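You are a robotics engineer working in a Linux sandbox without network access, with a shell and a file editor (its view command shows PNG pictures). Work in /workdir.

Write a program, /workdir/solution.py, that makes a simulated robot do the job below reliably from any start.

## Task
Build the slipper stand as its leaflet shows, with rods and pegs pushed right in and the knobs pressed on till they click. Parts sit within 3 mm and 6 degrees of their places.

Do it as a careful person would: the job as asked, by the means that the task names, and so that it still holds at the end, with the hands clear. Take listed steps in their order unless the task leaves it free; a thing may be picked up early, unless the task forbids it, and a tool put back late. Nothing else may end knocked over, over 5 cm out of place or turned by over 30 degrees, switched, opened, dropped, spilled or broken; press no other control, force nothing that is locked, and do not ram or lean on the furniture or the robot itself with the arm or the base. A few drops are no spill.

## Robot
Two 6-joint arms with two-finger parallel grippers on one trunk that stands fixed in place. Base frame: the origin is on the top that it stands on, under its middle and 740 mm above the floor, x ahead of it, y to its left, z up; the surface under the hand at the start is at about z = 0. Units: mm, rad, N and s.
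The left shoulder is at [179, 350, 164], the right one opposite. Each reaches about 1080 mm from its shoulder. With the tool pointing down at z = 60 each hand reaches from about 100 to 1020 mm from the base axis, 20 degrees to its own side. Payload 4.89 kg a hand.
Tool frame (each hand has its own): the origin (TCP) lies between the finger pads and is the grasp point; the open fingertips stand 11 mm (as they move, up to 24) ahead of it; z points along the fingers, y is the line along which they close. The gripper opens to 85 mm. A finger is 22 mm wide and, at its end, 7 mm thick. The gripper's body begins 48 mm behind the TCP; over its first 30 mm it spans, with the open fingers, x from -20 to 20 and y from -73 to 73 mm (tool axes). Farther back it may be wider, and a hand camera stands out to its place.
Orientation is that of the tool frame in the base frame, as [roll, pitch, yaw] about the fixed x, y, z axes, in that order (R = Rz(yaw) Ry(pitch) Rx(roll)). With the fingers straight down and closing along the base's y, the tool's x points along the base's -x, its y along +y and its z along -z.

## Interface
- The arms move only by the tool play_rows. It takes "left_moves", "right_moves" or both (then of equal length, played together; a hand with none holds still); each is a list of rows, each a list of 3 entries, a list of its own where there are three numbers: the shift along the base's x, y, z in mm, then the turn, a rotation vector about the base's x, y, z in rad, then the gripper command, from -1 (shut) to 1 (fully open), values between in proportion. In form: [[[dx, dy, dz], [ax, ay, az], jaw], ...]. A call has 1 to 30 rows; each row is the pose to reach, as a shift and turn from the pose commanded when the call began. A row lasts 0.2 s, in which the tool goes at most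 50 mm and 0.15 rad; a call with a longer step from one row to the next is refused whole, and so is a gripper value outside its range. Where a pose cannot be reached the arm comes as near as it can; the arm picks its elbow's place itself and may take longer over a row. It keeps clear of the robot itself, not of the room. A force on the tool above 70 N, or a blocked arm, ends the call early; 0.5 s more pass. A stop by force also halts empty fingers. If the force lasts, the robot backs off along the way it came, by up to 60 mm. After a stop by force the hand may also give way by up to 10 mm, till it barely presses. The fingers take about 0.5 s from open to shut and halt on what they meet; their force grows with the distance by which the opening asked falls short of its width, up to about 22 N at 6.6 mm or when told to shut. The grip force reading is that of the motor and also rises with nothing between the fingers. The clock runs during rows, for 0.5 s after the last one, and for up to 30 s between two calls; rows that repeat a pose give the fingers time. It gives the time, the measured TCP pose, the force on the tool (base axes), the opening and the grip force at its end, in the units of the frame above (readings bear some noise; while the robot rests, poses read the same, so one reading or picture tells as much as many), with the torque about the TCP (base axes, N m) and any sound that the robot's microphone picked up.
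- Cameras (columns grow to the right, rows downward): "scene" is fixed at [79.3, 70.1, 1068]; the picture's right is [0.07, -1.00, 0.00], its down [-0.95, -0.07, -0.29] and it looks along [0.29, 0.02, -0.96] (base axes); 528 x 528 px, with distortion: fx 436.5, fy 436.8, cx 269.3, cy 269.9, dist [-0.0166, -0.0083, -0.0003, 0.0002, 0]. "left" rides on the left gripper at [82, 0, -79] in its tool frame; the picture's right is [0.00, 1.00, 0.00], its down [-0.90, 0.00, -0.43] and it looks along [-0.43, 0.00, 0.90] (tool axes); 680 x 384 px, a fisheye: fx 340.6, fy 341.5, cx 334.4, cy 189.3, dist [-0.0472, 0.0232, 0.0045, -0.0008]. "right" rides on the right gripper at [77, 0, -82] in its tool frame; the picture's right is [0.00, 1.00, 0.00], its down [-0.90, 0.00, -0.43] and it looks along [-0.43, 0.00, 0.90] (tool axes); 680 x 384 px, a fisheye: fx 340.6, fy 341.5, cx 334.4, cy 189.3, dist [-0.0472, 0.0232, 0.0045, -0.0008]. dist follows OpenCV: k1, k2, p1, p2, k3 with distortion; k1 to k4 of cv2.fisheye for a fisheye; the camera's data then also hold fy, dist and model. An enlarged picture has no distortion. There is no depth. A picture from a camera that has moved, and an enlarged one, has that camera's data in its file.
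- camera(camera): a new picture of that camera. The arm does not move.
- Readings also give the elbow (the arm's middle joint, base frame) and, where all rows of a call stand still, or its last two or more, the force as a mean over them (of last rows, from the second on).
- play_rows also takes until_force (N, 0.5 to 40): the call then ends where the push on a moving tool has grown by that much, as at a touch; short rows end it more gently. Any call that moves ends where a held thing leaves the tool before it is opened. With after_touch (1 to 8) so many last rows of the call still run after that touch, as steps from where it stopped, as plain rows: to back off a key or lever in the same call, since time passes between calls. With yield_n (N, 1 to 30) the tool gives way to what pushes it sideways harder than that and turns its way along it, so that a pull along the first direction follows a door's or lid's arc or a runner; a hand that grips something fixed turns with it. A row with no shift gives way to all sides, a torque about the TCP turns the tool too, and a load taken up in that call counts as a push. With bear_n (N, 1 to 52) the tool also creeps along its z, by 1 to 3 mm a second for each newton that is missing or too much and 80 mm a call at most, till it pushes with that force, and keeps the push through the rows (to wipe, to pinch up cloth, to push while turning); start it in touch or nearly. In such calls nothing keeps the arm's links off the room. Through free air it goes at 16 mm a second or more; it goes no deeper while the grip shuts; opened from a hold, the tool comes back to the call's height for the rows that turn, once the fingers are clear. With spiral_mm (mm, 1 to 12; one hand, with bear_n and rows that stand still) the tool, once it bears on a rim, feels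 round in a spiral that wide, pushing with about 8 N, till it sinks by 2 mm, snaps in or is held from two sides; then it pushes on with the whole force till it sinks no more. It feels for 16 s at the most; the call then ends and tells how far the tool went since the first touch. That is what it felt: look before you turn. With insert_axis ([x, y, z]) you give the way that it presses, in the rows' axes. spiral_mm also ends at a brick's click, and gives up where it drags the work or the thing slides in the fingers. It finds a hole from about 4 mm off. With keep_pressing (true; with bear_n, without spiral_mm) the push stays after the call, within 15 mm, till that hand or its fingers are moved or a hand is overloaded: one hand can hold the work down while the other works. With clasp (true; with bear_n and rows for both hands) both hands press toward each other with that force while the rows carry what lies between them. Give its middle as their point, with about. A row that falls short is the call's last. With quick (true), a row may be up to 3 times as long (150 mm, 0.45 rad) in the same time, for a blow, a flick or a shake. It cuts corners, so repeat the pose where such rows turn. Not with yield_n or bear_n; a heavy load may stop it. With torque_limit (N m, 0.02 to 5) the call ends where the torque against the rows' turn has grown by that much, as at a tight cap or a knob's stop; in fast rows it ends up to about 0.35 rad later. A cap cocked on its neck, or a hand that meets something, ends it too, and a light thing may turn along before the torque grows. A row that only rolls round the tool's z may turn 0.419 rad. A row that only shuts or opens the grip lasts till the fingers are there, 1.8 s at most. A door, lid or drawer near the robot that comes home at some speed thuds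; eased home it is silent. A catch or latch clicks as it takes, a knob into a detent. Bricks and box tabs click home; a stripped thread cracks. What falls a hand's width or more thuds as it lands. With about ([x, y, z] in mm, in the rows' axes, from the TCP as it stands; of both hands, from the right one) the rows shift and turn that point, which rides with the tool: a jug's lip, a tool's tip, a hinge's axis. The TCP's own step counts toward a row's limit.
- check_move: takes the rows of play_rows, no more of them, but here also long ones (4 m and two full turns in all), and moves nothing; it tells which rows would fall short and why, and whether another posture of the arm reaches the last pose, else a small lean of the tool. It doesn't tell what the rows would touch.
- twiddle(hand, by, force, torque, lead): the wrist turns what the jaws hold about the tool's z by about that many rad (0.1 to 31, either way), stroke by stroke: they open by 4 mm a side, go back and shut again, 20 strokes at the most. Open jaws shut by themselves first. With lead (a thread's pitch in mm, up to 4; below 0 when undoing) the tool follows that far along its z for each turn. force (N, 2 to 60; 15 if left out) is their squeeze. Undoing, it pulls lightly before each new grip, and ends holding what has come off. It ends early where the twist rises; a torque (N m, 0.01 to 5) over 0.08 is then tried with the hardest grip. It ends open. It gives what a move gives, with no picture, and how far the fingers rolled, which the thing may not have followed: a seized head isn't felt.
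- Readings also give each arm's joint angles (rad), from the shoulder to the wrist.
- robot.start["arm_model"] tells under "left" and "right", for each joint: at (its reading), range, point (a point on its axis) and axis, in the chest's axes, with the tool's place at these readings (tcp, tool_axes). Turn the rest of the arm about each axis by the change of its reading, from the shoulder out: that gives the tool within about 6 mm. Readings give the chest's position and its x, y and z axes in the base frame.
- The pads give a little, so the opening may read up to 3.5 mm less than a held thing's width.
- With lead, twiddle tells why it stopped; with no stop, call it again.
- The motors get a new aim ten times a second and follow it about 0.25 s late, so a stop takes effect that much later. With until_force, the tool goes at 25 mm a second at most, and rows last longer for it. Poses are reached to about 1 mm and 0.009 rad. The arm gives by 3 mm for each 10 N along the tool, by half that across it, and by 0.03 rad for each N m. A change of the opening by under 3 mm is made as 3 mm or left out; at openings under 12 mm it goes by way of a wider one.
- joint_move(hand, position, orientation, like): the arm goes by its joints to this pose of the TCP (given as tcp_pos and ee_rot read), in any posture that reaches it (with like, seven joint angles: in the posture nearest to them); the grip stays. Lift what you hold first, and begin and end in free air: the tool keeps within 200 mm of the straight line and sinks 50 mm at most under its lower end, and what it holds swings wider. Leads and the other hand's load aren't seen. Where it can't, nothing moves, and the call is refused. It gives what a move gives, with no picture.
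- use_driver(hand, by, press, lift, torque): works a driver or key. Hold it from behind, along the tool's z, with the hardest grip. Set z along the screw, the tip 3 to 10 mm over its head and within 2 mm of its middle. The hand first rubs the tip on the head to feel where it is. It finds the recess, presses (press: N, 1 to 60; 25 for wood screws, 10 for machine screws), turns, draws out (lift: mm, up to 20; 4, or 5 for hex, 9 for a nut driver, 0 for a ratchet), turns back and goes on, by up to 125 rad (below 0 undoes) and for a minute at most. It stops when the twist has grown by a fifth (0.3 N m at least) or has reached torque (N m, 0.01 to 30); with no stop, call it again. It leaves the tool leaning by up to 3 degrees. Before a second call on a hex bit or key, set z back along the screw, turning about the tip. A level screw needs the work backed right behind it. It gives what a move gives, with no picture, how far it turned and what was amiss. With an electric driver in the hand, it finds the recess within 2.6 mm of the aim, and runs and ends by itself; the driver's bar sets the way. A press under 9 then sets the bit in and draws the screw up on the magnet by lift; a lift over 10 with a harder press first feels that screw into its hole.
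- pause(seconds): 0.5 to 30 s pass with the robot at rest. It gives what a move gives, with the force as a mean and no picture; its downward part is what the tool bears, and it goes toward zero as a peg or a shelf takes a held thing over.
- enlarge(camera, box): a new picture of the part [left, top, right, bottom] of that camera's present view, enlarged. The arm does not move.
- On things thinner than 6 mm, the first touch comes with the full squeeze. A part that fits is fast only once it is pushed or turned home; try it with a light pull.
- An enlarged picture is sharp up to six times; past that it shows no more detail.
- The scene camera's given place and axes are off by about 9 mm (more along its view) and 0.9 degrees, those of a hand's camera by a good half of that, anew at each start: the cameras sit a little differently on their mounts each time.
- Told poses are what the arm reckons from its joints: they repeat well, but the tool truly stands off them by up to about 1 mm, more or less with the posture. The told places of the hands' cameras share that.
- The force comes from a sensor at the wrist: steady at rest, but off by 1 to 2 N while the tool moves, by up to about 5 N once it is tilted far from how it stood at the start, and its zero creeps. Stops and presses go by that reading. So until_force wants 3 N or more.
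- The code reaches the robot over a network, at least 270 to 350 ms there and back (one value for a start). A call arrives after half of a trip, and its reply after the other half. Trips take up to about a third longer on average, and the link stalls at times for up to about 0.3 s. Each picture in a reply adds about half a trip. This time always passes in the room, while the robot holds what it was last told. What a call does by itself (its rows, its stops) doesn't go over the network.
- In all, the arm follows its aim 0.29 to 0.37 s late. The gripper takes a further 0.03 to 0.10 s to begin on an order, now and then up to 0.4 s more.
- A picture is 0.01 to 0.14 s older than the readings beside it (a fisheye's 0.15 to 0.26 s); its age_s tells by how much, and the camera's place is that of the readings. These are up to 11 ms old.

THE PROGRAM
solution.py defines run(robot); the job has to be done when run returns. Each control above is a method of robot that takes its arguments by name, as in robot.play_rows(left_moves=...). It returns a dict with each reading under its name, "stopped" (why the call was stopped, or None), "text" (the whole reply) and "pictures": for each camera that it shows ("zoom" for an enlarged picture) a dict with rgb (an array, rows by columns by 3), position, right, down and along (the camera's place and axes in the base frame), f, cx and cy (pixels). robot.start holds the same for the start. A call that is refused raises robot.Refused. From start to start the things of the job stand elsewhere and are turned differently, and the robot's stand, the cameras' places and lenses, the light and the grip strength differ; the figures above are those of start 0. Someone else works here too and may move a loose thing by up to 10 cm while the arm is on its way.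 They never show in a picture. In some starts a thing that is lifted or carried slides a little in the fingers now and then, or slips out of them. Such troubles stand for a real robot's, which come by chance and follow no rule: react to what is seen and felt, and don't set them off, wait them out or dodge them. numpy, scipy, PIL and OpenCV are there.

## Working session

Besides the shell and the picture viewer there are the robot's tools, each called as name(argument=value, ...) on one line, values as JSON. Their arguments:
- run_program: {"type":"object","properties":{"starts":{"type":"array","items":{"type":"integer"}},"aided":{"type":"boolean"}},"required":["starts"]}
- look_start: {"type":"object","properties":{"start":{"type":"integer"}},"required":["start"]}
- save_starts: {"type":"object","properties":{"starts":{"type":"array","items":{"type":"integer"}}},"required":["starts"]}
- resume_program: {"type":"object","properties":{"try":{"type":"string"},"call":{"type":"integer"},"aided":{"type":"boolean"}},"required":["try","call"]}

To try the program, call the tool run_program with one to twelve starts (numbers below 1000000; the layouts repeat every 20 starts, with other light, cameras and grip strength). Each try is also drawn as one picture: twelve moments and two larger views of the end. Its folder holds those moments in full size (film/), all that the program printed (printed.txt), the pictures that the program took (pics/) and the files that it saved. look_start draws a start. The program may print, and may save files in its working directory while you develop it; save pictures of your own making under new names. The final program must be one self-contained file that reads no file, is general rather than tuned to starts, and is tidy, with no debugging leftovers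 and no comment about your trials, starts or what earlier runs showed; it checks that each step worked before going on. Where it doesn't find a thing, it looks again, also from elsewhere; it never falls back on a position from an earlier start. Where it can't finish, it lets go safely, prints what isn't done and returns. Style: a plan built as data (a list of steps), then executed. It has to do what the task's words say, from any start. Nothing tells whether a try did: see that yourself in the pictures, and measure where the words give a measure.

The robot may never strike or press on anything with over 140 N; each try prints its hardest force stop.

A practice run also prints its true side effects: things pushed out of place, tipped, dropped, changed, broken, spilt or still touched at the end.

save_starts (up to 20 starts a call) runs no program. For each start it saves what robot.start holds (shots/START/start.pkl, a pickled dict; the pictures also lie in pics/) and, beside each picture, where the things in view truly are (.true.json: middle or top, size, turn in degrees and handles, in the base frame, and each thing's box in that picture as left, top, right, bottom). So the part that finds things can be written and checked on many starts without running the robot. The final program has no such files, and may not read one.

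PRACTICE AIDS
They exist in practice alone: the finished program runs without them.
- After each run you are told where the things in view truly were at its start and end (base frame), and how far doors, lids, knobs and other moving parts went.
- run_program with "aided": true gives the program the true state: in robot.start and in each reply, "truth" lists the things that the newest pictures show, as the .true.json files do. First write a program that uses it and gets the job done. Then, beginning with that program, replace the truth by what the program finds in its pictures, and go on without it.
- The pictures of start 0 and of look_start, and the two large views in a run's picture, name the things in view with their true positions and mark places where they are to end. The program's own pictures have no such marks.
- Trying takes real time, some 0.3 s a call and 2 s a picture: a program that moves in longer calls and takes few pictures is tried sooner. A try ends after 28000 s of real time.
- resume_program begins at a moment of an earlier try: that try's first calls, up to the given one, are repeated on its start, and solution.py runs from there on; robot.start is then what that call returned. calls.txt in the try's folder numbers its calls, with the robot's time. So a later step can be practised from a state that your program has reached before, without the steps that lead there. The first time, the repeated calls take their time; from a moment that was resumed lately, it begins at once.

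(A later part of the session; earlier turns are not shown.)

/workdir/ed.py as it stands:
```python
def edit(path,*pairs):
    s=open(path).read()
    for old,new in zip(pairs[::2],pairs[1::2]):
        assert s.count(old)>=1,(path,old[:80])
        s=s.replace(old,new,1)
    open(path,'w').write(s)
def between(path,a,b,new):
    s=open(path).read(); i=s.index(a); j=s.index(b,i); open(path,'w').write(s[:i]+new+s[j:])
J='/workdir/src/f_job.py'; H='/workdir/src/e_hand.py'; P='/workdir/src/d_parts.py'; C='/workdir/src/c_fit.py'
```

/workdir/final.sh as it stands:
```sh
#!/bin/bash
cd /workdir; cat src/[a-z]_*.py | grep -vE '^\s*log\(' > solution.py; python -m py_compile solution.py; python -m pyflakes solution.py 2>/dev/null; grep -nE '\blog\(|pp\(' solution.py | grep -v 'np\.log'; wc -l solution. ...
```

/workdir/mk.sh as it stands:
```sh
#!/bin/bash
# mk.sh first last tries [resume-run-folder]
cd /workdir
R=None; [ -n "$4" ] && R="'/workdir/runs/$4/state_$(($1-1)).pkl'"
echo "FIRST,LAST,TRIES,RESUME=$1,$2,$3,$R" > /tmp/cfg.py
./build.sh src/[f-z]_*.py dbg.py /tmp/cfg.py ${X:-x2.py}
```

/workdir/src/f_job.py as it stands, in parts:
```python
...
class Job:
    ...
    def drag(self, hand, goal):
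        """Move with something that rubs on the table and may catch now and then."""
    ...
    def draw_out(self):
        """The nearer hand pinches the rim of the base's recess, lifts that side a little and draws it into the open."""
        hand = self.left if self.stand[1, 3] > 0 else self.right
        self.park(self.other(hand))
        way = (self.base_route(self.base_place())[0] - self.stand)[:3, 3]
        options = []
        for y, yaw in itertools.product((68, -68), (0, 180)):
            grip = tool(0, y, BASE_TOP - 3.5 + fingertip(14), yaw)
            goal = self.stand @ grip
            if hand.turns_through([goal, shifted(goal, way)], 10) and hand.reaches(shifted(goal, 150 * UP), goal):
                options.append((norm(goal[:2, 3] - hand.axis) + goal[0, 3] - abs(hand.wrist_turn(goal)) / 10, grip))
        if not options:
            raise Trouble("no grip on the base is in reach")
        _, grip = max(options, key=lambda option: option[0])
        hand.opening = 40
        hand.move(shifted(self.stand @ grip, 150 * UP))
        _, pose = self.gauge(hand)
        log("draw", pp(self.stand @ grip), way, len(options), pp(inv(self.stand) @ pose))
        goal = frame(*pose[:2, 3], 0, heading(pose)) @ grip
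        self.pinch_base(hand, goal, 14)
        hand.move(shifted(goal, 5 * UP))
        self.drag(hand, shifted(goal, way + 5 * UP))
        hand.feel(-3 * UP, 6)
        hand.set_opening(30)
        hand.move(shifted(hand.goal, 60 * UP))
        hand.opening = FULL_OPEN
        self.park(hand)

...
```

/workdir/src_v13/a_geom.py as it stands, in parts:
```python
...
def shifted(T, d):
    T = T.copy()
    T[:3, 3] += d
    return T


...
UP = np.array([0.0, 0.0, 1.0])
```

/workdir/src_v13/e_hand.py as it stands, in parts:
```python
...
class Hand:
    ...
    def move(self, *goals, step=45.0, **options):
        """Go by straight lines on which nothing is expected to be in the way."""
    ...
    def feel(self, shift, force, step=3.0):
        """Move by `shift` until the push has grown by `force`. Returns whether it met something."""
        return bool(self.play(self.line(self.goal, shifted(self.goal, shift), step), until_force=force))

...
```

run_program(starts=[9,16,6,19,7,15])

```text
start 9: the program ran to its end; ended at 192 s after 108 calls; force stops 0; side effects: none; picture: runs/089_start9/film.png
truly, at the start (base frame, mm): slipper stand base middle [225.0, 122.0, 12.0], turned -42.0 degrees; heel plate middle [342.0, 364.0, 20.0], turned -91.0 degrees; cross rail middle [314.0, -206.0, 20.0], turned -91.0 degrees; slipper sign middle [384.0, -147.0, 22.0], turned -91.0 degrees; side board middle [339.0, 536.0, 86.0], turned -91.0 degrees; brass rod middle [203.0, -207.0, 22.0], turned -1.0 degrees; locking peg middle [217.0, 345.0, 22.0], turned 180.0 degrees; side board middle [338.0, 476.0, 86.0], turned -91.0 degrees; brass rod middle [248.0, -207.0, 22.0], turned -1.0 degrees; locking peg middle [383.0, -287.0, 22.0], turned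 -172.0 degrees; rod knob middle [220.0, 508.0, 22.0], turned 0.0 degrees; rod knob middle [219.0, 438.0, 22.0], turned 0.0 degrees; slipper stand leaflet middle [521.0, 107.0, 133.0], turned -91.0 degrees; board tray middle [303.0, 424.0, 11.0], turned -91.0 degrees; rod tray middle [296.0, -206.0, 10.0], turned -91.0 degrees
truly, at the end (base frame, mm): slipper stand base middle [316.0, 106.0, 12.0], turned -93.0 degrees; heel plate middle [342.0, 364.0, 20.0], turned -91.0 degrees; cross rail middle [314.0, -206.0, 20.0], turned -91.0 degrees; slipper sign middle [384.0, -147.0, 22.0], turned -91.0 degrees; side board middle [339.0, 536.0, 86.0], turned -91.0 degrees; brass rod middle [203.0, -207.0, 22.0], turned -1.0 degrees; locking peg middle [217.0, 345.0, 22.0], turned 180.0 degrees; side board middle [338.0, 476.0, 86.0], turned -91.0 degrees; brass rod middle [248.0, -207.0, 22.0], turned -1.0 degrees; locking peg middle [383.0, -287.0, 22.0], turned -172.0 degrees; rod knob middle [220.0, 508.0, 22.0], turned 0.0 degrees; rod knob middle [219.0, 438.0, 22.0], turned 0.0 degrees; slipper stand leaflet middle [521.0, 107.0, 133.0], turned -91.0 degrees; rod tray middle [296.0, -206.0, 10.0], turned -91.0 degrees; board tray middle [303.0, 424.0, 11.0], turned -91.0 degrees

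start 16: the program ran to its end; ended at 264 s after 145 calls; force stops 0; side effects: none; picture: runs/089_start16/film.png
truly, at the start (base frame, mm): slipper stand base middle [221.0, 122.0, 12.0], turned 84.0 degrees; heel plate middle [361.0, 371.0, 20.0], turned -88.0 degrees; cross rail middle [363.0, -199.0, 20.0], turned -88.0 degrees; slipper sign middle [431.0, -136.0, 22.0], turned -88.0 degrees; side board middle [349.0, 543.0, 86.0], turned -88.0 degrees; brass rod middle [253.0, -206.0, 22.0], turned 2.0 degrees; locking peg middle [237.0, 346.0, 22.0], turned -177.0 degrees; side board middle [352.0, 483.0, 86.0], turned -88.0 degrees; brass rod middle [298.0, -204.0, 22.0], turned 2.0 degrees; locking peg middle [436.0, -276.0, 22.0], turned -169.0 degrees; rod knob middle [231.0, 509.0, 22.0], turned 3.0 degrees; rod knob middle [234.0, 439.0, 22.0], turned 3.0 degrees; board tray middle [319.0, 430.0, 11.0], turned -88.0 degrees; slipper stand leaflet middle [554.0, 124.0, 133.0], turned -88.0 degrees; rod tray middle [345.0, -200.0, 10.0], turned -88.0 degrees
truly, at the end (base frame, mm): slipper stand base middle [345.0, 123.0, 12.0], turned -86.0 degrees; heel plate middle [361.0, 371.0, 20.0], turned -88.0 degrees; cross rail middle [363.0, -199.0, 20.0], turned -88.0 degrees; slipper sign middle [431.0, -136.0, 22.0], turned -88.0 degrees; side board middle [349.0, 543.0, 86.0], turned -88.0 degrees; brass rod middle [253.0, -206.0, 22.0], turned 2.0 degrees; locking peg middle [237.0, 346.0, 22.0], turned -177.0 degrees; side board middle [352.0, 483.0, 86.0], turned -88.0 degrees; brass rod middle [298.0, -204.0, 22.0], turned 2.0 degrees; locking peg middle [436.0, -276.0, 22.0], turned -169.0 degrees; rod knob middle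 [231.0, 509.0, 22.0], turned 3.0 degrees; rod knob middle [234.0, 439.0, 22.0], turned 3.0 degrees; slipper stand leaflet middle [554.0, 124.0, 133.0], turned -88.0 degrees; rod tray middle [345.0, -200.0, 10.0], turned -88.0 degrees; board tray middle [319.0, 430.0, 11.0], turned -88.0 degrees

start 6: the program ran to its end; ended at 202 s after 114 calls; force stops 0; side effects: none; picture: runs/089_start6/film.png
truly, at the start (base frame, mm): slipper stand base middle [220.0, 102.0, 12.0], turned 12.0 degrees; heel plate middle [402.0, 344.0, 20.0], turned -92.0 degrees; cross rail middle [355.0, -225.0, 20.0], turned -92.0 degrees; slipper sign middle [427.0, -168.0, 22.0], turned -92.0 degrees; side board middle [404.0, 516.0, 86.0], turned -93.0 degrees; brass rod middle [244.0, -222.0, 22.0], turned -2.0 degrees; locking peg middle [276.0, 329.0, 22.0], turned 178.0 degrees; side board middle [401.0, 456.0, 86.0], turned -92.0 degrees; brass rod middle [289.0, -224.0, 22.0], turned -2.0 degrees; locking peg middle [421.0, -307.0, 22.0], turned -174.0 degrees; rod knob middle [284.0, 492.0, 22.0], turned -2.0 degrees; rod knob middle [281.0, 422.0, 22.0], turned -2.0 degrees; rod tray middle [337.0, -224.0, 10.0], turned -92.0 degrees; slipper stand leaflet middle [572.0, 81.0, 133.0], turned -92.0 degrees; board tray middle [364.0, 406.0, 11.0], turned -93.0 degrees
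truly, at the end (base frame, mm): slipper stand base middle [365.0, 83.0, 12.0], turned -95.0 degrees; heel plate middle [402.0, 344.0, 20.0], turned -92.0 degrees; cross rail middle [355.0, -225.0, 20.0], turned -92.0 degrees; slipper sign middle [427.0, -168.0, 22.0], turned -92.0 degrees; side board middle [404.0, 516.0, 86.0], turned -93.0 degrees; brass rod middle [244.0, -222.0, 22.0], turned -2.0 degrees; locking peg middle [276.0, 329.0, 22.0], turned 178.0 degrees; side board middle [401.0, 456.0, 86.0], turned -92.0 degrees; brass rod middle [289.0, -224.0, 22.0], turned -2.0 degrees; locking peg middle [421.0, -307.0, 22.0], turned -174.0 degrees; rod knob middle [284.0, 492.0, 22.0], turned -2.0 degrees; rod knob middle [281.0, 422.0, 22.0], turned -2.0 degrees; slipper stand leaflet middle [572.0, 81.0, 133.0], turned -92.0 degrees; rod tray middle [337.0, -224.0, 10.0], turned -92.0 degrees; board tray middle [364.0, 406.0, 11.0], turned -93.0 degrees

start 19: the program ran to its end; ended at 170 s after 99 calls; force stops 0; side effects: none; picture: runs/089_start19/film.png
truly, at the start (base frame, mm): slipper stand base middle [278.0, 151.0, 12.0], turned 149.0 degrees; heel plate middle [370.0, 377.0, 20.0], turned -91.0 degrees; cross rail middle [334.0, -192.0, 20.0], turned -91.0 degrees; slipper sign middle [405.0, -134.0, 22.0], turned -91.0 degrees; side board middle [369.0, 549.0, 86.0], turned -91.0 degrees; brass rod middle [223.0, -192.0, 22.0], turned -1.0 degrees; side board middle [367.0, 489.0, 86.0], turned -91.0 degrees; brass rod middle [268.0, -193.0, 22.0], turned -1.0 degrees; locking peg middle [402.0, -274.0, 22.0], turned -173.0 degrees; rod knob middle [249.0, 523.0, 22.0], turned -1.0 degrees; rod knob middle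 [247.0, 453.0, 22.0], turned -1.0 degrees; board tray middle [331.0, 438.0, 11.0], turned -91.0 degrees; slipper stand leaflet middle [545.0, 118.0, 133.0], turned -91.0 degrees; rod tray middle [316.0, -192.0, 10.0], turned -91.0 degrees
truly, at the end (base frame, mm): slipper stand base middle [334.0, 120.0, 12.0], turned -90.0 degrees; heel plate middle [370.0, 377.0, 20.0], turned -91.0 degrees; cross rail middle [334.0, -192.0, 20.0], turned -91.0 degrees; slipper sign middle [405.0, -134.0, 22.0], turned -91.0 degrees; side board middle [369.0, 549.0, 86.0], turned -91.0 degrees; brass rod middle [223.0, -192.0, 22.0], turned -1.0 degrees; locking peg middle [244.0, 360.0, 22.0], turned 179.0 degrees; side board middle [367.0, 489.0, 86.0], turned -91.0 degrees; brass rod middle [268.0, -193.0, 22.0], turned -1.0 degrees; locking peg middle [402.0, -274.0, 22.0], turned -173.0 degrees; rod knob middle [249.0, 523.0, 22.0], turned -1.0 degrees; rod knob middle [247.0, 453.0, 22.0], turned -1.0 degrees; slipper stand leaflet middle [545.0, 118.0, 133.0], turned -91.0 degrees; rod tray middle [316.0, -192.0, 10.0], turned -91.0 degrees; board tray middle [331.0, 438.0, 11.0], turned -91.0 degrees

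start 7: the program ran to its end; ended at 210 s after 111 calls; force stops 0; side effects: none; picture: runs/089_start7/film.png
truly, at the start (base frame, mm): slipper stand base middle [276.0, 97.0, 12.0], turned 156.0 degrees; heel plate middle [378.0, 348.0, 20.0], turned -89.0 degrees; cross rail middle [366.0, -223.0, 20.0], turned -89.0 degrees; slipper sign middle [435.0, -162.0, 22.0], turned -89.0 degrees; side board middle [370.0, 519.0, 86.0], turned -89.0 degrees; brass rod middle [256.0, -227.0, 22.0], turned 1.0 degrees; locking peg middle [253.0, 325.0, 22.0], turned -178.0 degrees; side board middle [371.0, 459.0, 86.0], turned -89.0 degrees; brass rod middle [301.0, -226.0, 22.0], turned 1.0 degrees; locking peg middle [438.0, -301.0, 22.0], turned -171.0 degrees; rod knob middle [251.0, 488.0, 22.0], turned 1.0 degrees; rod knob middle [253.0, 418.0, 22.0], turned 1.0 degrees; slipper stand leaflet middle [564.0, 96.0, 133.0], turned -89.0 degrees; rod tray middle [348.0, -223.0, 10.0], turned -89.0 degrees; board tray middle [337.0, 407.0, 11.0], turned -89.0 degrees
truly, at the end (base frame, mm): slipper stand base middle [359.0, 92.0, 12.0], turned -87.0 degrees; heel plate middle [378.0, 348.0, 20.0], turned -89.0 degrees; cross rail middle [366.0, -223.0, 20.0], turned -89.0 degrees; slipper sign middle [435.0, -162.0, 22.0], turned -89.0 degrees; side board middle [370.0, 519.0, 86.0], turned -89.0 degrees; brass rod middle [256.0, -227.0, 22.0], turned 1.0 degrees; locking peg middle [253.0, 325.0, 22.0], turned -178.0 degrees; side board middle [371.0, 459.0, 86.0], turned -89.0 degrees; brass rod middle [301.0, -226.0, 22.0], turned 1.0 degrees; locking peg middle [438.0, -301.0, 22.0], turned -171.0 degrees; rod knob middle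 [251.0, 488.0, 22.0], turned 1.0 degrees; rod knob middle [253.0, 418.0, 22.0], turned 1.0 degrees; slipper stand leaflet middle [564.0, 96.0, 133.0], turned -89.0 degrees; rod tray middle [348.0, -223.0, 10.0], turned -89.0 degrees; board tray middle [337.0, 407.0, 11.0], turned -89.0 degrees

start 15: the program ran to its end; ended at 186 s after 99 calls; force stops 0; side effects: none; picture: runs/089_start15/film.png
truly, at the start (base frame, mm): slipper stand base middle [257.0, 113.0, 12.0], turned -99.0 degrees; heel plate middle [392.0, 375.0, 20.0], turned -92.0 degrees; cross rail middle [353.0, -195.0, 20.0], turned -92.0 degrees; slipper sign middle [425.0, -137.0, 22.0], turned -92.0 degrees; side board middle [392.0, 547.0, 86.0], turned -92.0 degrees; brass rod middle [243.0, -194.0, 22.0], turned -2.0 degrees; locking peg middle [266.0, 358.0, 22.0], turned 179.0 degrees; side board middle [390.0, 487.0, 86.0], turned -92.0 degrees; brass rod middle [288.0, -195.0, 22.0], turned -2.0 degrees; locking peg middle [421.0, -277.0, 22.0], turned -173.0 degrees; rod knob middle [272.0, 521.0, 22.0], turned -1.0 degrees; rod knob middle [270.0, 451.0, 22.0], turned -1.0 degrees; slipper stand leaflet middle [566.0, 114.0, 133.0], turned -92.0 degrees; rod tray middle [335.0, -194.0, 10.0], turned -92.0 degrees; board tray middle [353.0, 436.0, 11.0], turned -92.0 degrees
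truly, at the end (base frame, mm): slipper stand base middle [356.0, 117.0, 12.0], turned -91.0 degrees; heel plate middle [392.0, 375.0, 20.0], turned -92.0 degrees; cross rail middle [353.0, -195.0, 20.0], turned -92.0 degrees; slipper sign middle [425.0, -137.0, 22.0], turned -92.0 degrees; side board middle [392.0, 547.0, 86.0], turned -92.0 degrees; brass rod middle [243.0, -194.0, 22.0], turned -2.0 degrees; locking peg middle [266.0, 358.0, 22.0], turned 179.0 degrees; side board middle [390.0, 487.0, 86.0], turned -92.0 degrees; brass rod middle [288.0, -195.0, 22.0], turned -2.0 degrees; locking peg middle [421.0, -277.0, 22.0], turned -173.0 degrees; rod knob middle [272.0, 521.0, 22.0], turned -1.0 degrees; rod knob middle [270.0, 451.0, 22.0], turned -1.0 degrees; slipper stand leaflet middle [566.0, 114.0, 133.0], turned -92.0 degrees; rod tray middle [335.0, -194.0, 10.0], turned -92.0 degrees; board tray middle [353.0, 436.0, 11.0], turned -92.0 degrees
```

```bash
cd /workdir && for d in runs/089_start*; do echo "== $d"; grep -E "^RES|^draw|^base, label| l n.*force': 25" $d/printed.txt | cut -c1-150 | head -14; done
```

```text
== runs/089_start15
draw (322.4 99.2 44.3|y82.1 p0.0 r180.0) [-85.02  56.43   0.  ] 4 (-8.1 -1.2 4.9|y-0.6 p-0.1 r0.3)
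   #23 l n9 {'until_force': 25} [238.1, 162.8, 47.0] F [4.0, -2.6, -5.7] M [-0.18, -0.09, 0.29] w 14.0 
RES put at (167.0 162.6 0.0|y-97.9 p0.0 r0.0) for (170, 165)
draw (234.4 153.2 44.3|y82.1 p0.0 r180.0) [183.98 -45.83   0.  ] 4 (-9.6 0.0 4.3|y0.3 p-0.1 r0.3)
   #46 l n16 {'until_force': 25} [418.7, 117.9, 48.8] F [-4.8, 0.6, -6.5] M [0.0, 0.0, -0.04] w 14.0 
RES ['(167.0 162.6 0.0|y-97.9 p0.0 r0.0)']
== runs/089_start16
draw (290.7 126.5 44.3|y83.8 p0.0 r180.0) [-68.08  26.14   0.  ] 4 (21.2 1.6 -4.0|y0.3 p0.1 r0.2)
   #23 l n7 {'until_force': 25} [223.2, 131.0, 47.9] F [4.3, -2.2, -5.0] M [0.15, -0.09, 0.02] w 14.0 
RES put at (161.1 155.9 0.0|y-96.2 p0.0 r0.0) for (155, 160)
draw (228.7 148.5 44.3|y83.8 p0.0 r180.0) [173.92 -32.86   0.  ] 4 (18.5 -0.1 -3.9|y0.3 p0.1 r0.2)
   #46 l n15 {'until_force': 25} [293.8, 117.7, 48.4] F [0.6, -0.1, 0.3] M [0.01, 0.02, -0.01] w 0.0 stopped in row 7 (left hand): TOUCH
   #48 l n10 {'until_force': 25} [400.4, 97.7, 49.1] F [-0.2, -0.4, -0.1] M [0.05, -0.04, 0.0] w 0.0 
base, label to the front: the base lies too near the robot
draw (294.7 138.5 44.3|y83.8 p0.0 r180.0) [107.92 -22.86   0.  ] 4 (20.1 2.6 -3.2|y0.3 p0.3 r0.2)
   #71 l n10 {'until_force': 25} [402.6, 96.0, 48.6] F [-3.4, 1.4, -6.5] M [0.05, 0.13, -0.04] w 14.0 
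RES ['(161.1 155.9 0.0|y-96.2 p0.0 r0.0)', '0:base lies too near robot']
== runs/089_start19
draw (309.6 212.5 44.3|y148.4 p0.0 r180.0) [-84.02  20.43   0.  ] 3 (9.1 -3.6 5.2|y0.4 p0.2 r-0.0)
   #22 l n8 {'until_force': 25} [292.1, 210.5, 49.5] F [-0.2, -0.4, -0.2] M [0.07, -0.02, 0.01] w 0.0 stopped in row 3 (left hand): the held thing lef
   #24 l n6 {'until_force': 25} [231.5, 225.3, 49.3] F [0.4, -0.2, -0.5] M [0.04, 0.06, 0.0] w 0.0 
RES put at (260.0 152.6 0.0|y-29.8 p0.0 r0.0) for (190, 175)
RES ['(260.0 152.6 0.0|y-29.8 p0.0 r0.0)']
== runs/089_start6
draw (238.5 24.7 44.3|y-167.8 p0.0 r-180.0) [-59.08  68.86   0.  ] 4 (0.8 -11.3 -1.5|y-0.2 p0.1 r0.2)
   #23 l n8 {'until_force': 25} [176.4, 103.6, 48.1] F [2.8, -2.4, -4.2] M [-0.02, 0.02, -0.12] w 14.0 
RES put at (168.1 157.1 0.0|y-169.5 p0.0 r0.0) for (165, 160)
draw (180.4 90.3 44.3|y-169.5 p0.0 r-180.0) [153.96 -71.57   0.  ] 2 (3.4 -12.1 -1.6|y1.1 p0.0 r0.2)
   #45 l n15 {'until_force': 25} [329.0, 30.7, 48.5] F [-3.6, 1.8, -6.4] M [0.06, 0.05, 0.29] w 14.4 
RES ['(168.1 157.1 0.0|y-169.5 p0.0 r0.0)']
== runs/089_start7
draw (245.7 42.2 44.3|y155.4 p0.0 r180.0) [-79.  46.   0.] 3 (10.2 -10.4 -5.8|y0.0 p-0.1 r-0.3)
   #22 l n8 {'until_force': 25} [172.4, 74.7, 47.7] F [3.6, -2.7, -7.0] M [-0.01, -0.13, -0.53] w 14.4 
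RES put at (194.0 144.0 0.0|y-26.3 p0.0 r0.0) for (195, 150)
draw (163.8 85.1 44.3|y153.7 p0.0 r180.0) [122. -54.   0.] 3 (11.9 -10.8 -5.6|y0.1 p-0.0 r-0.5)
base, label to the front: the base is not between the fingers
RES ['(194.0 144.0 0.0|y-26.3 p0.0 r0.0)', '0:base is not between fingers']
== runs/089_start9
draw (270.6 168.3 44.3|y137.9 p0.0 r180.0) [-70.01  42.21   0.  ] 3 (-5.5 -0.8 5.2|y-0.2 p-0.2 r0.0)
   #22 l n7 {'until_force': 25} [197.2, 212.8, 49.5] F [4.3, -1.7, -5.4] M [0.05, 0.19, 0.42] w 14.5 
RES put at (151.0 157.8 0.0|y-42.1 p0.0 r0.0) for (155, 160)
draw (196.6 208.3 44.3|y137.9 p0.0 r180.0) [117.87 -60.39   0.  ] 3 (-2.5 0.2 5.0|y-0.0 p-0.2 r0.0)
   #43 l n12 {'until_force': 25} [287.1, 162.7, 48.6] F [0.2, 0.2, 0.3] M [-0.04, 0.02, 0.0] w 0.0 stopped in row 10 (left hand): the held thing left 
   #45 l n3 {'until_force': 25} [312.5, 149.9, 48.8] F [-0.2, 0.3, 0.3] M [-0.06, -0.04, -0.01] w 0.0 
RES ['(151.0 157.8 0.0|y-42.1 p0.0 r0.0)']
```

```bash
cd /workdir && python - <<'E'
from ed import *
edit(J,'''        hand.move(shifted(goal, 5 * UP))
        self.drag(hand, shifted(goal, way + 5 * UP))
        hand.feel(-3 * UP, 6)
''','''        hand.move(shifted(goal, 2.5 * UP))
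        self.drag(hand, shifted(goal, way + 3 * UP))
''','''lifts that side a little and draws it into the open."""''','''takes some weight off and draws it into the open."""''')
E
X=x17.py ./mk.sh 0 0 3
```

```text
(no output)
```

run_program(starts=[9,16,6,19,7,14])

```text
start 9: the program ran to its end; ended at 191 s after 107 calls; force stops 0; side effects: none; picture: runs/090_start9/film.png
truly, at the start (base frame, mm): slipper stand base middle [225.0, 122.0, 12.0], turned -42.0 degrees; heel plate middle [342.0, 364.0, 20.0], turned -91.0 degrees; cross rail middle [314.0, -206.0, 20.0], turned -91.0 degrees; slipper sign middle [384.0, -147.0, 22.0], turned -91.0 degrees; side board middle [339.0, 536.0, 86.0], turned -91.0 degrees; brass rod middle [203.0, -207.0, 22.0], turned -1.0 degrees; locking peg middle [217.0, 345.0, 22.0], turned 180.0 degrees; side board middle [338.0, 476.0, 86.0], turned -91.0 degrees; brass rod middle [248.0, -207.0, 22.0], turned -1.0 degrees; locking peg middle [383.0, -287.0, 22.0], turned -172.0 degrees; rod knob middle [220.0, 508.0, 22.0], turned 0.0 degrees; rod knob middle [219.0, 438.0, 22.0], turned 0.0 degrees; slipper stand leaflet middle [521.0, 107.0, 133.0], turned -91.0 degrees; board tray middle [303.0, 424.0, 11.0], turned -91.0 degrees; rod tray middle [296.0, -206.0, 10.0], turned -91.0 degrees
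truly, at the end (base frame, mm): slipper stand base middle [318.0, 107.0, 12.0], turned -93.0 degrees; heel plate middle [342.0, 364.0, 20.0], turned -91.0 degrees; cross rail middle [314.0, -206.0, 20.0], turned -91.0 degrees; slipper sign middle [384.0, -147.0, 22.0], turned -91.0 degrees; side board middle [339.0, 536.0, 86.0], turned -91.0 degrees; brass rod middle [203.0, -207.0, 22.0], turned -1.0 degrees; locking peg middle [217.0, 345.0, 22.0], turned 180.0 degrees; side board middle [338.0, 476.0, 86.0], turned -91.0 degrees; brass rod middle [248.0, -207.0, 22.0], turned -1.0 degrees; locking peg middle [383.0, -287.0, 22.0], turned -172.0 degrees; rod knob middle [220.0, 508.0, 22.0], turned 0.0 degrees; rod knob middle [219.0, 438.0, 22.0], turned 0.0 degrees; slipper stand leaflet middle [521.0, 107.0, 133.0], turned -91.0 degrees; rod tray middle [296.0, -206.0, 10.0], turned -91.0 degrees; board tray middle [303.0, 424.0, 11.0], turned -91.0 degrees

start 16: the program ran to its end; ended at 220 s after 122 calls; force stops 0; side effects: none; picture: runs/090_start16/film.png
truly, at the start (base frame, mm): slipper stand base middle [221.0, 122.0, 12.0], turned 84.0 degrees; heel plate middle [361.0, 371.0, 20.0], turned -88.0 degrees; cross rail middle [363.0, -199.0, 20.0], turned -88.0 degrees; slipper sign middle [431.0, -136.0, 22.0], turned -88.0 degrees; side board middle [349.0, 543.0, 86.0], turned -88.0 degrees; brass rod middle [253.0, -206.0, 22.0], turned 2.0 degrees; locking peg middle [237.0, 346.0, 22.0], turned -177.0 degrees; side board middle [352.0, 483.0, 86.0], turned -88.0 degrees; brass rod middle [298.0, -204.0, 22.0], turned 2.0 degrees; locking peg middle [436.0, -276.0, 22.0], turned -169.0 degrees; rod knob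 middle [231.0, 509.0, 22.0], turned 3.0 degrees; rod knob middle [234.0, 439.0, 22.0], turned 3.0 degrees; board tray middle [319.0, 430.0, 11.0], turned -88.0 degrees; slipper stand leaflet middle [554.0, 124.0, 133.0], turned -88.0 degrees; rod tray middle [345.0, -200.0, 10.0], turned -88.0 degrees
truly, at the end (base frame, mm): slipper stand base middle [345.0, 119.0, 12.0], turned -87.0 degrees; heel plate middle [361.0, 371.0, 20.0], turned -88.0 degrees; cross rail middle [363.0, -199.0, 20.0], turned -88.0 degrees; slipper sign middle [431.0, -136.0, 22.0], turned -88.0 degrees; side board middle [349.0, 543.0, 86.0], turned -88.0 degrees; brass rod middle [253.0, -206.0, 22.0], turned 2.0 degrees; locking peg middle [237.0, 346.0, 22.0], turned -177.0 degrees; side board middle [352.0, 483.0, 86.0], turned -88.0 degrees; brass rod middle [298.0, -204.0, 22.0], turned 2.0 degrees; locking peg middle [436.0, -276.0, 22.0], turned -169.0 degrees; rod knob middle [231.0, 509.0, 22.0], turned 3.0 degrees; rod knob middle [234.0, 439.0, 22.0], turned 3.0 degrees; slipper stand leaflet middle [554.0, 124.0, 133.0], turned -88.0 degrees; rod tray middle [345.0, -200.0, 10.0], turned -88.0 degrees; board tray middle [319.0, 430.0, 11.0], turned -88.0 degrees

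start 6: the program ran to its end; ended at 201 s after 113 calls; force stops 0; side effects: none; picture: runs/090_start6/film.png
truly, at the start (base frame, mm): slipper stand base middle [220.0, 102.0, 12.0], turned 12.0 degrees; heel plate middle [402.0, 344.0, 20.0], turned -92.0 degrees; cross rail middle [355.0, -225.0, 20.0], turned -92.0 degrees; slipper sign middle [427.0, -168.0, 22.0], turned -92.0 degrees; side board middle [404.0, 516.0, 86.0], turned -93.0 degrees; brass rod middle [244.0, -222.0, 22.0], turned -2.0 degrees; locking peg middle [276.0, 329.0, 22.0], turned 178.0 degrees; side board middle [401.0, 456.0, 86.0], turned -92.0 degrees; brass rod middle [289.0, -224.0, 22.0], turned -2.0 degrees; locking peg middle [421.0, -307.0, 22.0], turned -174.0 degrees; rod knob middle [284.0, 492.0, 22.0], turned -2.0 degrees; rod knob middle [281.0, 422.0, 22.0], turned -2.0 degrees; rod tray middle [337.0, -224.0, 10.0], turned -92.0 degrees; slipper stand leaflet middle [572.0, 81.0, 133.0], turned -92.0 degrees; board tray middle [364.0, 406.0, 11.0], turned -93.0 degrees
truly, at the end (base frame, mm): slipper stand base middle [362.0, 84.0, 12.0], turned -94.0 degrees; heel plate middle [402.0, 344.0, 20.0], turned -92.0 degrees; cross rail middle [355.0, -225.0, 20.0], turned -92.0 degrees; slipper sign middle [427.0, -168.0, 22.0], turned -92.0 degrees; side board middle [404.0, 516.0, 86.0], turned -93.0 degrees; brass rod middle [244.0, -222.0, 22.0], turned -2.0 degrees; locking peg middle [276.0, 329.0, 22.0], turned 178.0 degrees; side board middle [401.0, 456.0, 86.0], turned -92.0 degrees; brass rod middle [289.0, -224.0, 22.0], turned -2.0 degrees; locking peg middle [421.0, -307.0, 22.0], turned -174.0 degrees; rod knob middle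 [284.0, 492.0, 22.0], turned -2.0 degrees; rod knob middle [281.0, 422.0, 22.0], turned -2.0 degrees; slipper stand leaflet middle [572.0, 81.0, 133.0], turned -92.0 degrees; rod tray middle [337.0, -224.0, 10.0], turned -92.0 degrees; board tray middle [364.0, 406.0, 11.0], turned -93.0 degrees

start 19: the program ran to its end; ended at 200 s after 115 calls; force stops 0; side effects: none; picture: runs/090_start19/film.png
truly, at the start (base frame, mm): slipper stand base middle [278.0, 151.0, 12.0], turned 149.0 degrees; heel plate middle [370.0, 377.0, 20.0], turned -91.0 degrees; cross rail middle [334.0, -192.0, 20.0], turned -91.0 degrees; slipper sign middle [405.0, -134.0, 22.0], turned -91.0 degrees; side board middle [369.0, 549.0, 86.0], turned -91.0 degrees; brass rod middle [223.0, -192.0, 22.0], turned -1.0 degrees; side board middle [367.0, 489.0, 86.0], turned -91.0 degrees; brass rod middle [268.0, -193.0, 22.0], turned -1.0 degrees; locking peg middle [402.0, -274.0, 22.0], turned -173.0 degrees; rod knob middle [249.0, 523.0, 22.0], turned -1.0 degrees; rod knob middle [247.0, 453.0, 22.0], turned -1.0 degrees; board tray middle [331.0, 438.0, 11.0], turned -91.0 degrees; slipper stand leaflet middle [545.0, 118.0, 133.0], turned -91.0 degrees; rod tray middle [316.0, -192.0, 10.0], turned -91.0 degrees
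truly, at the end (base frame, mm): slipper stand base middle [338.0, 120.0, 12.0], turned -88.0 degrees; heel plate middle [370.0, 377.0, 20.0], turned -91.0 degrees; cross rail middle [334.0, -192.0, 20.0], turned -91.0 degrees; slipper sign middle [405.0, -134.0, 22.0], turned -91.0 degrees; side board middle [369.0, 549.0, 86.0], turned -91.0 degrees; brass rod middle [223.0, -192.0, 22.0], turned -1.0 degrees; locking peg middle [244.0, 360.0, 22.0], turned 179.0 degrees; side board middle [367.0, 489.0, 86.0], turned -91.0 degrees; brass rod middle [268.0, -193.0, 22.0], turned -1.0 degrees; locking peg middle [402.0, -274.0, 22.0], turned -173.0 degrees; rod knob middle [249.0, 523.0, 22.0], turned -1.0 degrees; rod knob middle [247.0, 453.0, 22.0], turned -1.0 degrees; slipper stand leaflet middle [545.0, 118.0, 133.0], turned -91.0 degrees; rod tray middle [316.0, -192.0, 10.0], turned -91.0 degrees; board tray middle [331.0, 438.0, 11.0], turned -91.0 degrees

start 7: the program ran to its end; ended at 216 s after 120 calls; force stops 0; side effects: none; picture: runs/090_start7/film.png
truly, at the start (base frame, mm): slipper stand base middle [276.0, 97.0, 12.0], turned 156.0 degrees; heel plate middle [378.0, 348.0, 20.0], turned -89.0 degrees; cross rail middle [366.0, -223.0, 20.0], turned -89.0 degrees; slipper sign middle [435.0, -162.0, 22.0], turned -89.0 degrees; side board middle [370.0, 519.0, 86.0], turned -89.0 degrees; brass rod middle [256.0, -227.0, 22.0], turned 1.0 degrees; locking peg middle [253.0, 325.0, 22.0], turned -178.0 degrees; side board middle [371.0, 459.0, 86.0], turned -89.0 degrees; brass rod middle [301.0, -226.0, 22.0], turned 1.0 degrees; locking peg middle [438.0, -301.0, 22.0], turned -171.0 degrees; rod knob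 middle [251.0, 488.0, 22.0], turned 1.0 degrees; rod knob middle [253.0, 418.0, 22.0], turned 1.0 degrees; slipper stand leaflet middle [564.0, 96.0, 133.0], turned -89.0 degrees; rod tray middle [348.0, -223.0, 10.0], turned -89.0 degrees; board tray middle [337.0, 407.0, 11.0], turned -89.0 degrees
truly, at the end (base frame, mm): slipper stand base middle [362.0, 92.0, 12.0], turned -87.0 degrees; heel plate middle [378.0, 348.0, 20.0], turned -89.0 degrees; cross rail middle [366.0, -223.0, 20.0], turned -89.0 degrees; slipper sign middle [435.0, -162.0, 22.0], turned -89.0 degrees; side board middle [370.0, 519.0, 86.0], turned -89.0 degrees; brass rod middle [256.0, -227.0, 22.0], turned 1.0 degrees; locking peg middle [253.0, 325.0, 22.0], turned -178.0 degrees; side board middle [371.0, 459.0, 86.0], turned -89.0 degrees; brass rod middle [301.0, -226.0, 22.0], turned 1.0 degrees; locking peg middle [438.0, -301.0, 22.0], turned -171.0 degrees; rod knob middle [251.0, 488.0, 22.0], turned 1.0 degrees; rod knob middle [253.0, 418.0, 22.0], turned 1.0 degrees; slipper stand leaflet middle [564.0, 96.0, 133.0], turned -89.0 degrees; rod tray middle [348.0, -223.0, 10.0], turned -89.0 degrees; board tray middle [337.0, 407.0, 11.0], turned -89.0 degrees

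start 14: the program ran to its end; ended at 180 s after 101 calls; force stops 0; side effects: none; picture: runs/090_start14/film.png
truly, at the start (base frame, mm): slipper stand base middle [186.0, -14.0, 12.0], turned -102.0 degrees; heel plate middle [313.0, 254.0, 20.0], turned -90.0 degrees; cross rail middle [319.0, -295.0, 19.0], turned 90.0 degrees; slipper sign middle [361.0, -256.0, 22.0], turned -90.0 degrees; side board middle [307.0, 427.0, 86.0], turned -90.0 degrees; brass rod middle [180.0, -318.0, 22.0], turned 0.0 degrees; locking peg middle [188.0, 234.0, 22.0], turned -179.0 degrees; side board middle [307.0, 366.0, 86.0], turned -90.0 degrees; brass rod middle [225.0, -318.0, 22.0], turned 0.0 degrees; locking peg middle [361.0, -396.0, 22.0], turned -172.0 degrees; rod knob middle [188.0, 397.0, 22.0], turned 0.0 degrees; rod knob middle [188.0, 327.0, 22.0], turned 0.0 degrees; slipper stand leaflet middle [495.0, 0.0, 133.0], turned -90.0 degrees; rod tray middle [273.0, -316.0, 10.0], turned -90.0 degrees
truly, at the end (base frame, mm): slipper stand base middle [285.0, 3.0, 12.0], turned -83.0 degrees; heel plate middle [313.0, 254.0, 20.0], turned -90.0 degrees; cross rail middle [319.0, -295.0, 19.0], turned 90.0 degrees; slipper sign middle [361.0, -256.0, 22.0], turned -90.0 degrees; side board middle [307.0, 427.0, 86.0], turned -90.0 degrees; brass rod middle [180.0, -318.0, 22.0], turned 0.0 degrees; locking peg middle [188.0, 234.0, 22.0], turned -179.0 degrees; side board middle [307.0, 366.0, 86.0], turned -90.0 degrees; brass rod middle [225.0, -318.0, 22.0], turned 0.0 degrees; locking peg middle [361.0, -396.0, 22.0], turned -172.0 degrees; rod knob middle [188.0, 397.0, 22.0], turned 0.0 degrees; rod knob middle [188.0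, 327.0, 22.0], turned 0.0 degrees; slipper stand leaflet middle [495.0, 0.0, 133.0], turned -90.0 degrees; rod tray middle [273.0, -316.0, 10.0], turned -90.0 degrees; board tray middle [272.0, 315.0, 11.0], turned -90.0 degrees
```

```bash
cd /workdir && for d in runs/090_start*; do echo "== $d"; grep -E "^RES|^draw|^base, label| l n.*force': 25" $d/printed.txt | cut -c1-150 | head -14; done; grep -A8 "^draw" runs/090_start14/printed.txt | grep "force': 25" | cut -c1-150
```

```text
== runs/090_start14
draw (248.7 -27.5 44.3|y-101.4 p0.0 r-180.0) [-52. -16.   0.] 3 (6.2 6.6 8.5|y-0.1 p0.1 r-0.1)
RES put at (132.0 -32.0 0.0|y-101.4 p0.0 r0.0) for (130, -30)
draw (198.7 -45.5 44.3|y-101.4 p0.0 r-180.0) [148.  34.   0.] 2 (3.6 7.5 8.3|y-0.4 p0.1 r-0.1)
RES ['(132.0 -32.0 0.0|y-101.4 p0.0 r0.0)']
== runs/090_start16
draw (290.7 126.3 44.3|y83.8 p0.0 r180.0) [-68.05  26.36   0.  ] 4 (20.9 1.7 -3.9|y0.3 p0.3 r-0.0)
   #23 l n7 {'until_force': 25} [223.7, 131.4, 45.8] F [4.0, -1.5, -5.3] M [-0.19, -0.07, 0.13] w 14.0 
RES put at (159.0 157.6 0.0|y-96.2 p0.0 r0.0) for (155, 160)
draw (228.7 150.3 44.3|y83.8 p0.0 r180.0) [183.95 -37.25   0.  ] 4 (19.5 0.8 -3.5|y0.4 p0.2 r0.0)
   #45 l n16 {'until_force': 25} [409.9, 94.5, 45.6] F [-7.1, 0.9, -0.2] M [0.12, 0.19, 0.06] w 14.0 
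RES ['(159.0 157.6 0.0|y-96.2 p0.0 r0.0)']
== runs/090_start19
draw (309.6 211.7 44.3|y148.4 p0.0 r180.0) [-84.01  21.21   0.  ] 3 (8.6 -2.9 5.4|y0.4 p0.2 r-0.0)
   #22 l n8 {'until_force': 25} [288.1, 212.3, 47.2] F [-1.5, 0.1, 3.2] M [0.07, 0.04, 0.02] w 0.0 stopped in row 4 (left hand): TOUCH
   #24 l n5 {'until_force': 25} [277.7, 214.8, 47.4] F [0.2, -0.5, 0.5] M [0.1, 0.09, 0.0] w 0.0 stopped in row 2 (left hand): the held thing left the
   #26 l n5 {'until_force': 25} [231.3, 225.9, 47.1] F [0.2, -0.1, -0.3] M [0.02, 0.03, 0.01] w 0.0 
RES put at (246.0 157.8 0.0|y-29.8 p0.0 r0.0) for (190, 175)
draw (279.8 216.8 44.3|y150.2 p0.0 r180.0) [ 48.   -36.39   0.  ] 2 (9.5 -2.5 5.0|y0.1 p0.3 r0.0)
   #45 l n6 {'until_force': 25} [333.5, 174.4, 45.0] F [-2.9, 1.5, -6.3] M [0.31, 0.25, -0.48] w 14.3 
RES ['(246.0 157.8 0.0|y-29.8 p0.0 r0.0)']
== runs/090_start6
draw (239.5 24.7 44.3|y-167.8 p0.0 r-180.0) [-60.08  68.86   0.  ] 4 (2.0 -11.5 -1.5|y-0.2 p0.1 r0.1)
   #23 l n8 {'until_force': 25} [175.7, 103.1, 45.9] F [3.3, -2.8, -4.4] M [-0.04, 0.27, -0.21] w 14.0 
RES put at (167.1 157.1 0.0|y-169.5 p0.0 r0.0) for (165, 160)
draw (179.4 90.3 44.3|y-169.5 p0.0 r-180.0) [155.96 -71.57   0.  ] 2 (3.3 -11.8 -1.5|y1.2 p-0.0 r0.2)
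   #45 l n15 {'until_force': 25} [329.7, 30.8, 45.0] F [-4.3, 1.0, -4.9] M [0.02, 0.21, 0.37] w 14.4 
RES ['(167.1 157.1 0.0|y-169.5 p0.0 r0.0)']
== runs/090_start7
draw (245.7 42.2 44.3|y155.4 p0.0 r180.0) [-79.  46.   0.] 3 (10.4 -10.4 -5.6|y0.1 p-0.1 r-0.4)
   #22 l n8 {'until_force': 25} [172.7, 73.7, 46.0] F [3.3, -3.0, -5.7] M [-0.01, 0.0, -0.59] w 14.4 
RES put at (194.0 144.0 0.0|y-26.3 p0.0 r0.0) for (195, 150)
draw (163.8 85.1 44.3|y153.7 p0.0 r180.0) [122. -54.   0.] 3 (12.7 -10.7 -5.6|y0.0 p0.0 r-0.4)
   #42 l n12 {'until_force': 25} [292.0, 16.0, 45.2] F [-4.0, 0.5, -5.7] M [0.08, 0.12, 0.46] w 14.4 
RES ['(194.0 144.0 0.0|y-26.3 p0.0 r0.0)']
== runs/090_start9
draw (270.6 168.3 44.3|y137.9 p0.0 r180.0) [-70.01  42.21   0.  ] 3 (-5.3 -0.9 5.4|y-0.2 p-0.2 r0.0)
   #22 l n7 {'until_force': 25} [196.9, 212.7, 46.0] F [4.5, -2.0, -5.2] M [0.02, 0.03, 0.36] w 14.5 
RES put at (153.0 157.8 0.0|y-40.3 p0.0 r0.0) for (155, 160)
draw (197.0 209.6 44.3|y139.7 p0.0 r180.0) [116.   -50.39   0.  ] 3 (-3.7 -1.9 5.4|y-1.5 p-0.2 r-0.1)
   #42 l n11 {'until_force': 25} [309.1, 159.3, 44.6] F [-4.0, 1.4, -5.5] M [-0.13, -0.04, -0.6] w 14.5 
RES ['(153.0 157.8 0.0|y-40.3 p0.0 r0.0)']
   #22 r n5 {'until_force': 25} [203.4, -50.8, 46.5] F [4.2, 0.7, -5.6] M [0.07, -0.08, -0.28] w 14.3 
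   #42 r n13 {'until_force': 25} [351.3, -17.8, 46.0] F [-4.4, -2.0, -6.2] M [0.07, -0.01, 0.37] w 13.9 
```

```bash
cd /workdir && cp -r src src_v14 && ./final.sh && awk 'length>120' solution.py; grep -n "def draw_out" -A28 solution.py; cp solution.py final_v14.py
```

```text
1768 solution.py
1043:    def draw_out(self):
1044-        """The nearer hand pinches the rim of the base's recess, takes some weight off and draws it into the open."""
1045-        hand = self.left if self.stand[1, 3] > 0 else self.right
1046-        self.park(self.other(hand))
1047-        way = (self.base_route(self.base_place())[0] - self.stand)[:3, 3]
1048-        options = []
1049-        for y, yaw in itertools.product((68, -68), (0, 180)):
1050-            grip = tool(0, y, BASE_TOP - 3.5 + fingertip(14), yaw)
1051-            goal = self.stand @ grip
1052-            if hand.turns_through([goal, shifted(goal, way)], 10) and hand.reaches(shifted(goal, 150 * UP), goal):
1053-                options.append((norm(goal[:2, 3] - hand.axis) + goal[0, 3] - abs(hand.wrist_turn(goal)) / 10, grip))
1054-        if not options:
1055-            raise Trouble("no grip on the base is in reach")
1056-        _, grip = max(options, key=lambda option: option[0])
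1057-        hand.opening = 40
1058-        hand.move(shifted(self.stand @ grip, 150 * UP))
1059-        _, pose = self.gauge(hand)
1060-        goal = frame(*pose[:2, 3], 0, heading(pose)) @ grip
1061-        self.pinch_base(hand, goal, 14)
1062-        hand.move(shifted(goal, 2.5 * UP))
1063-        self.drag(hand, shifted(goal, way + 3 * UP))
1064-        hand.set_opening(30)
1065-        hand.move(shifted(hand.goal, 60 * UP))
1066-        hand.opening = FULL_OPEN
1067-        self.park(hand)
1068-
1069-    def base_grip(self, hand, route):
1070-        """A pinch on the wall between a slot and the base's end, and as much of the route as the arm then follows."""
1071-        for count in range(len(route), 0, -1):
```

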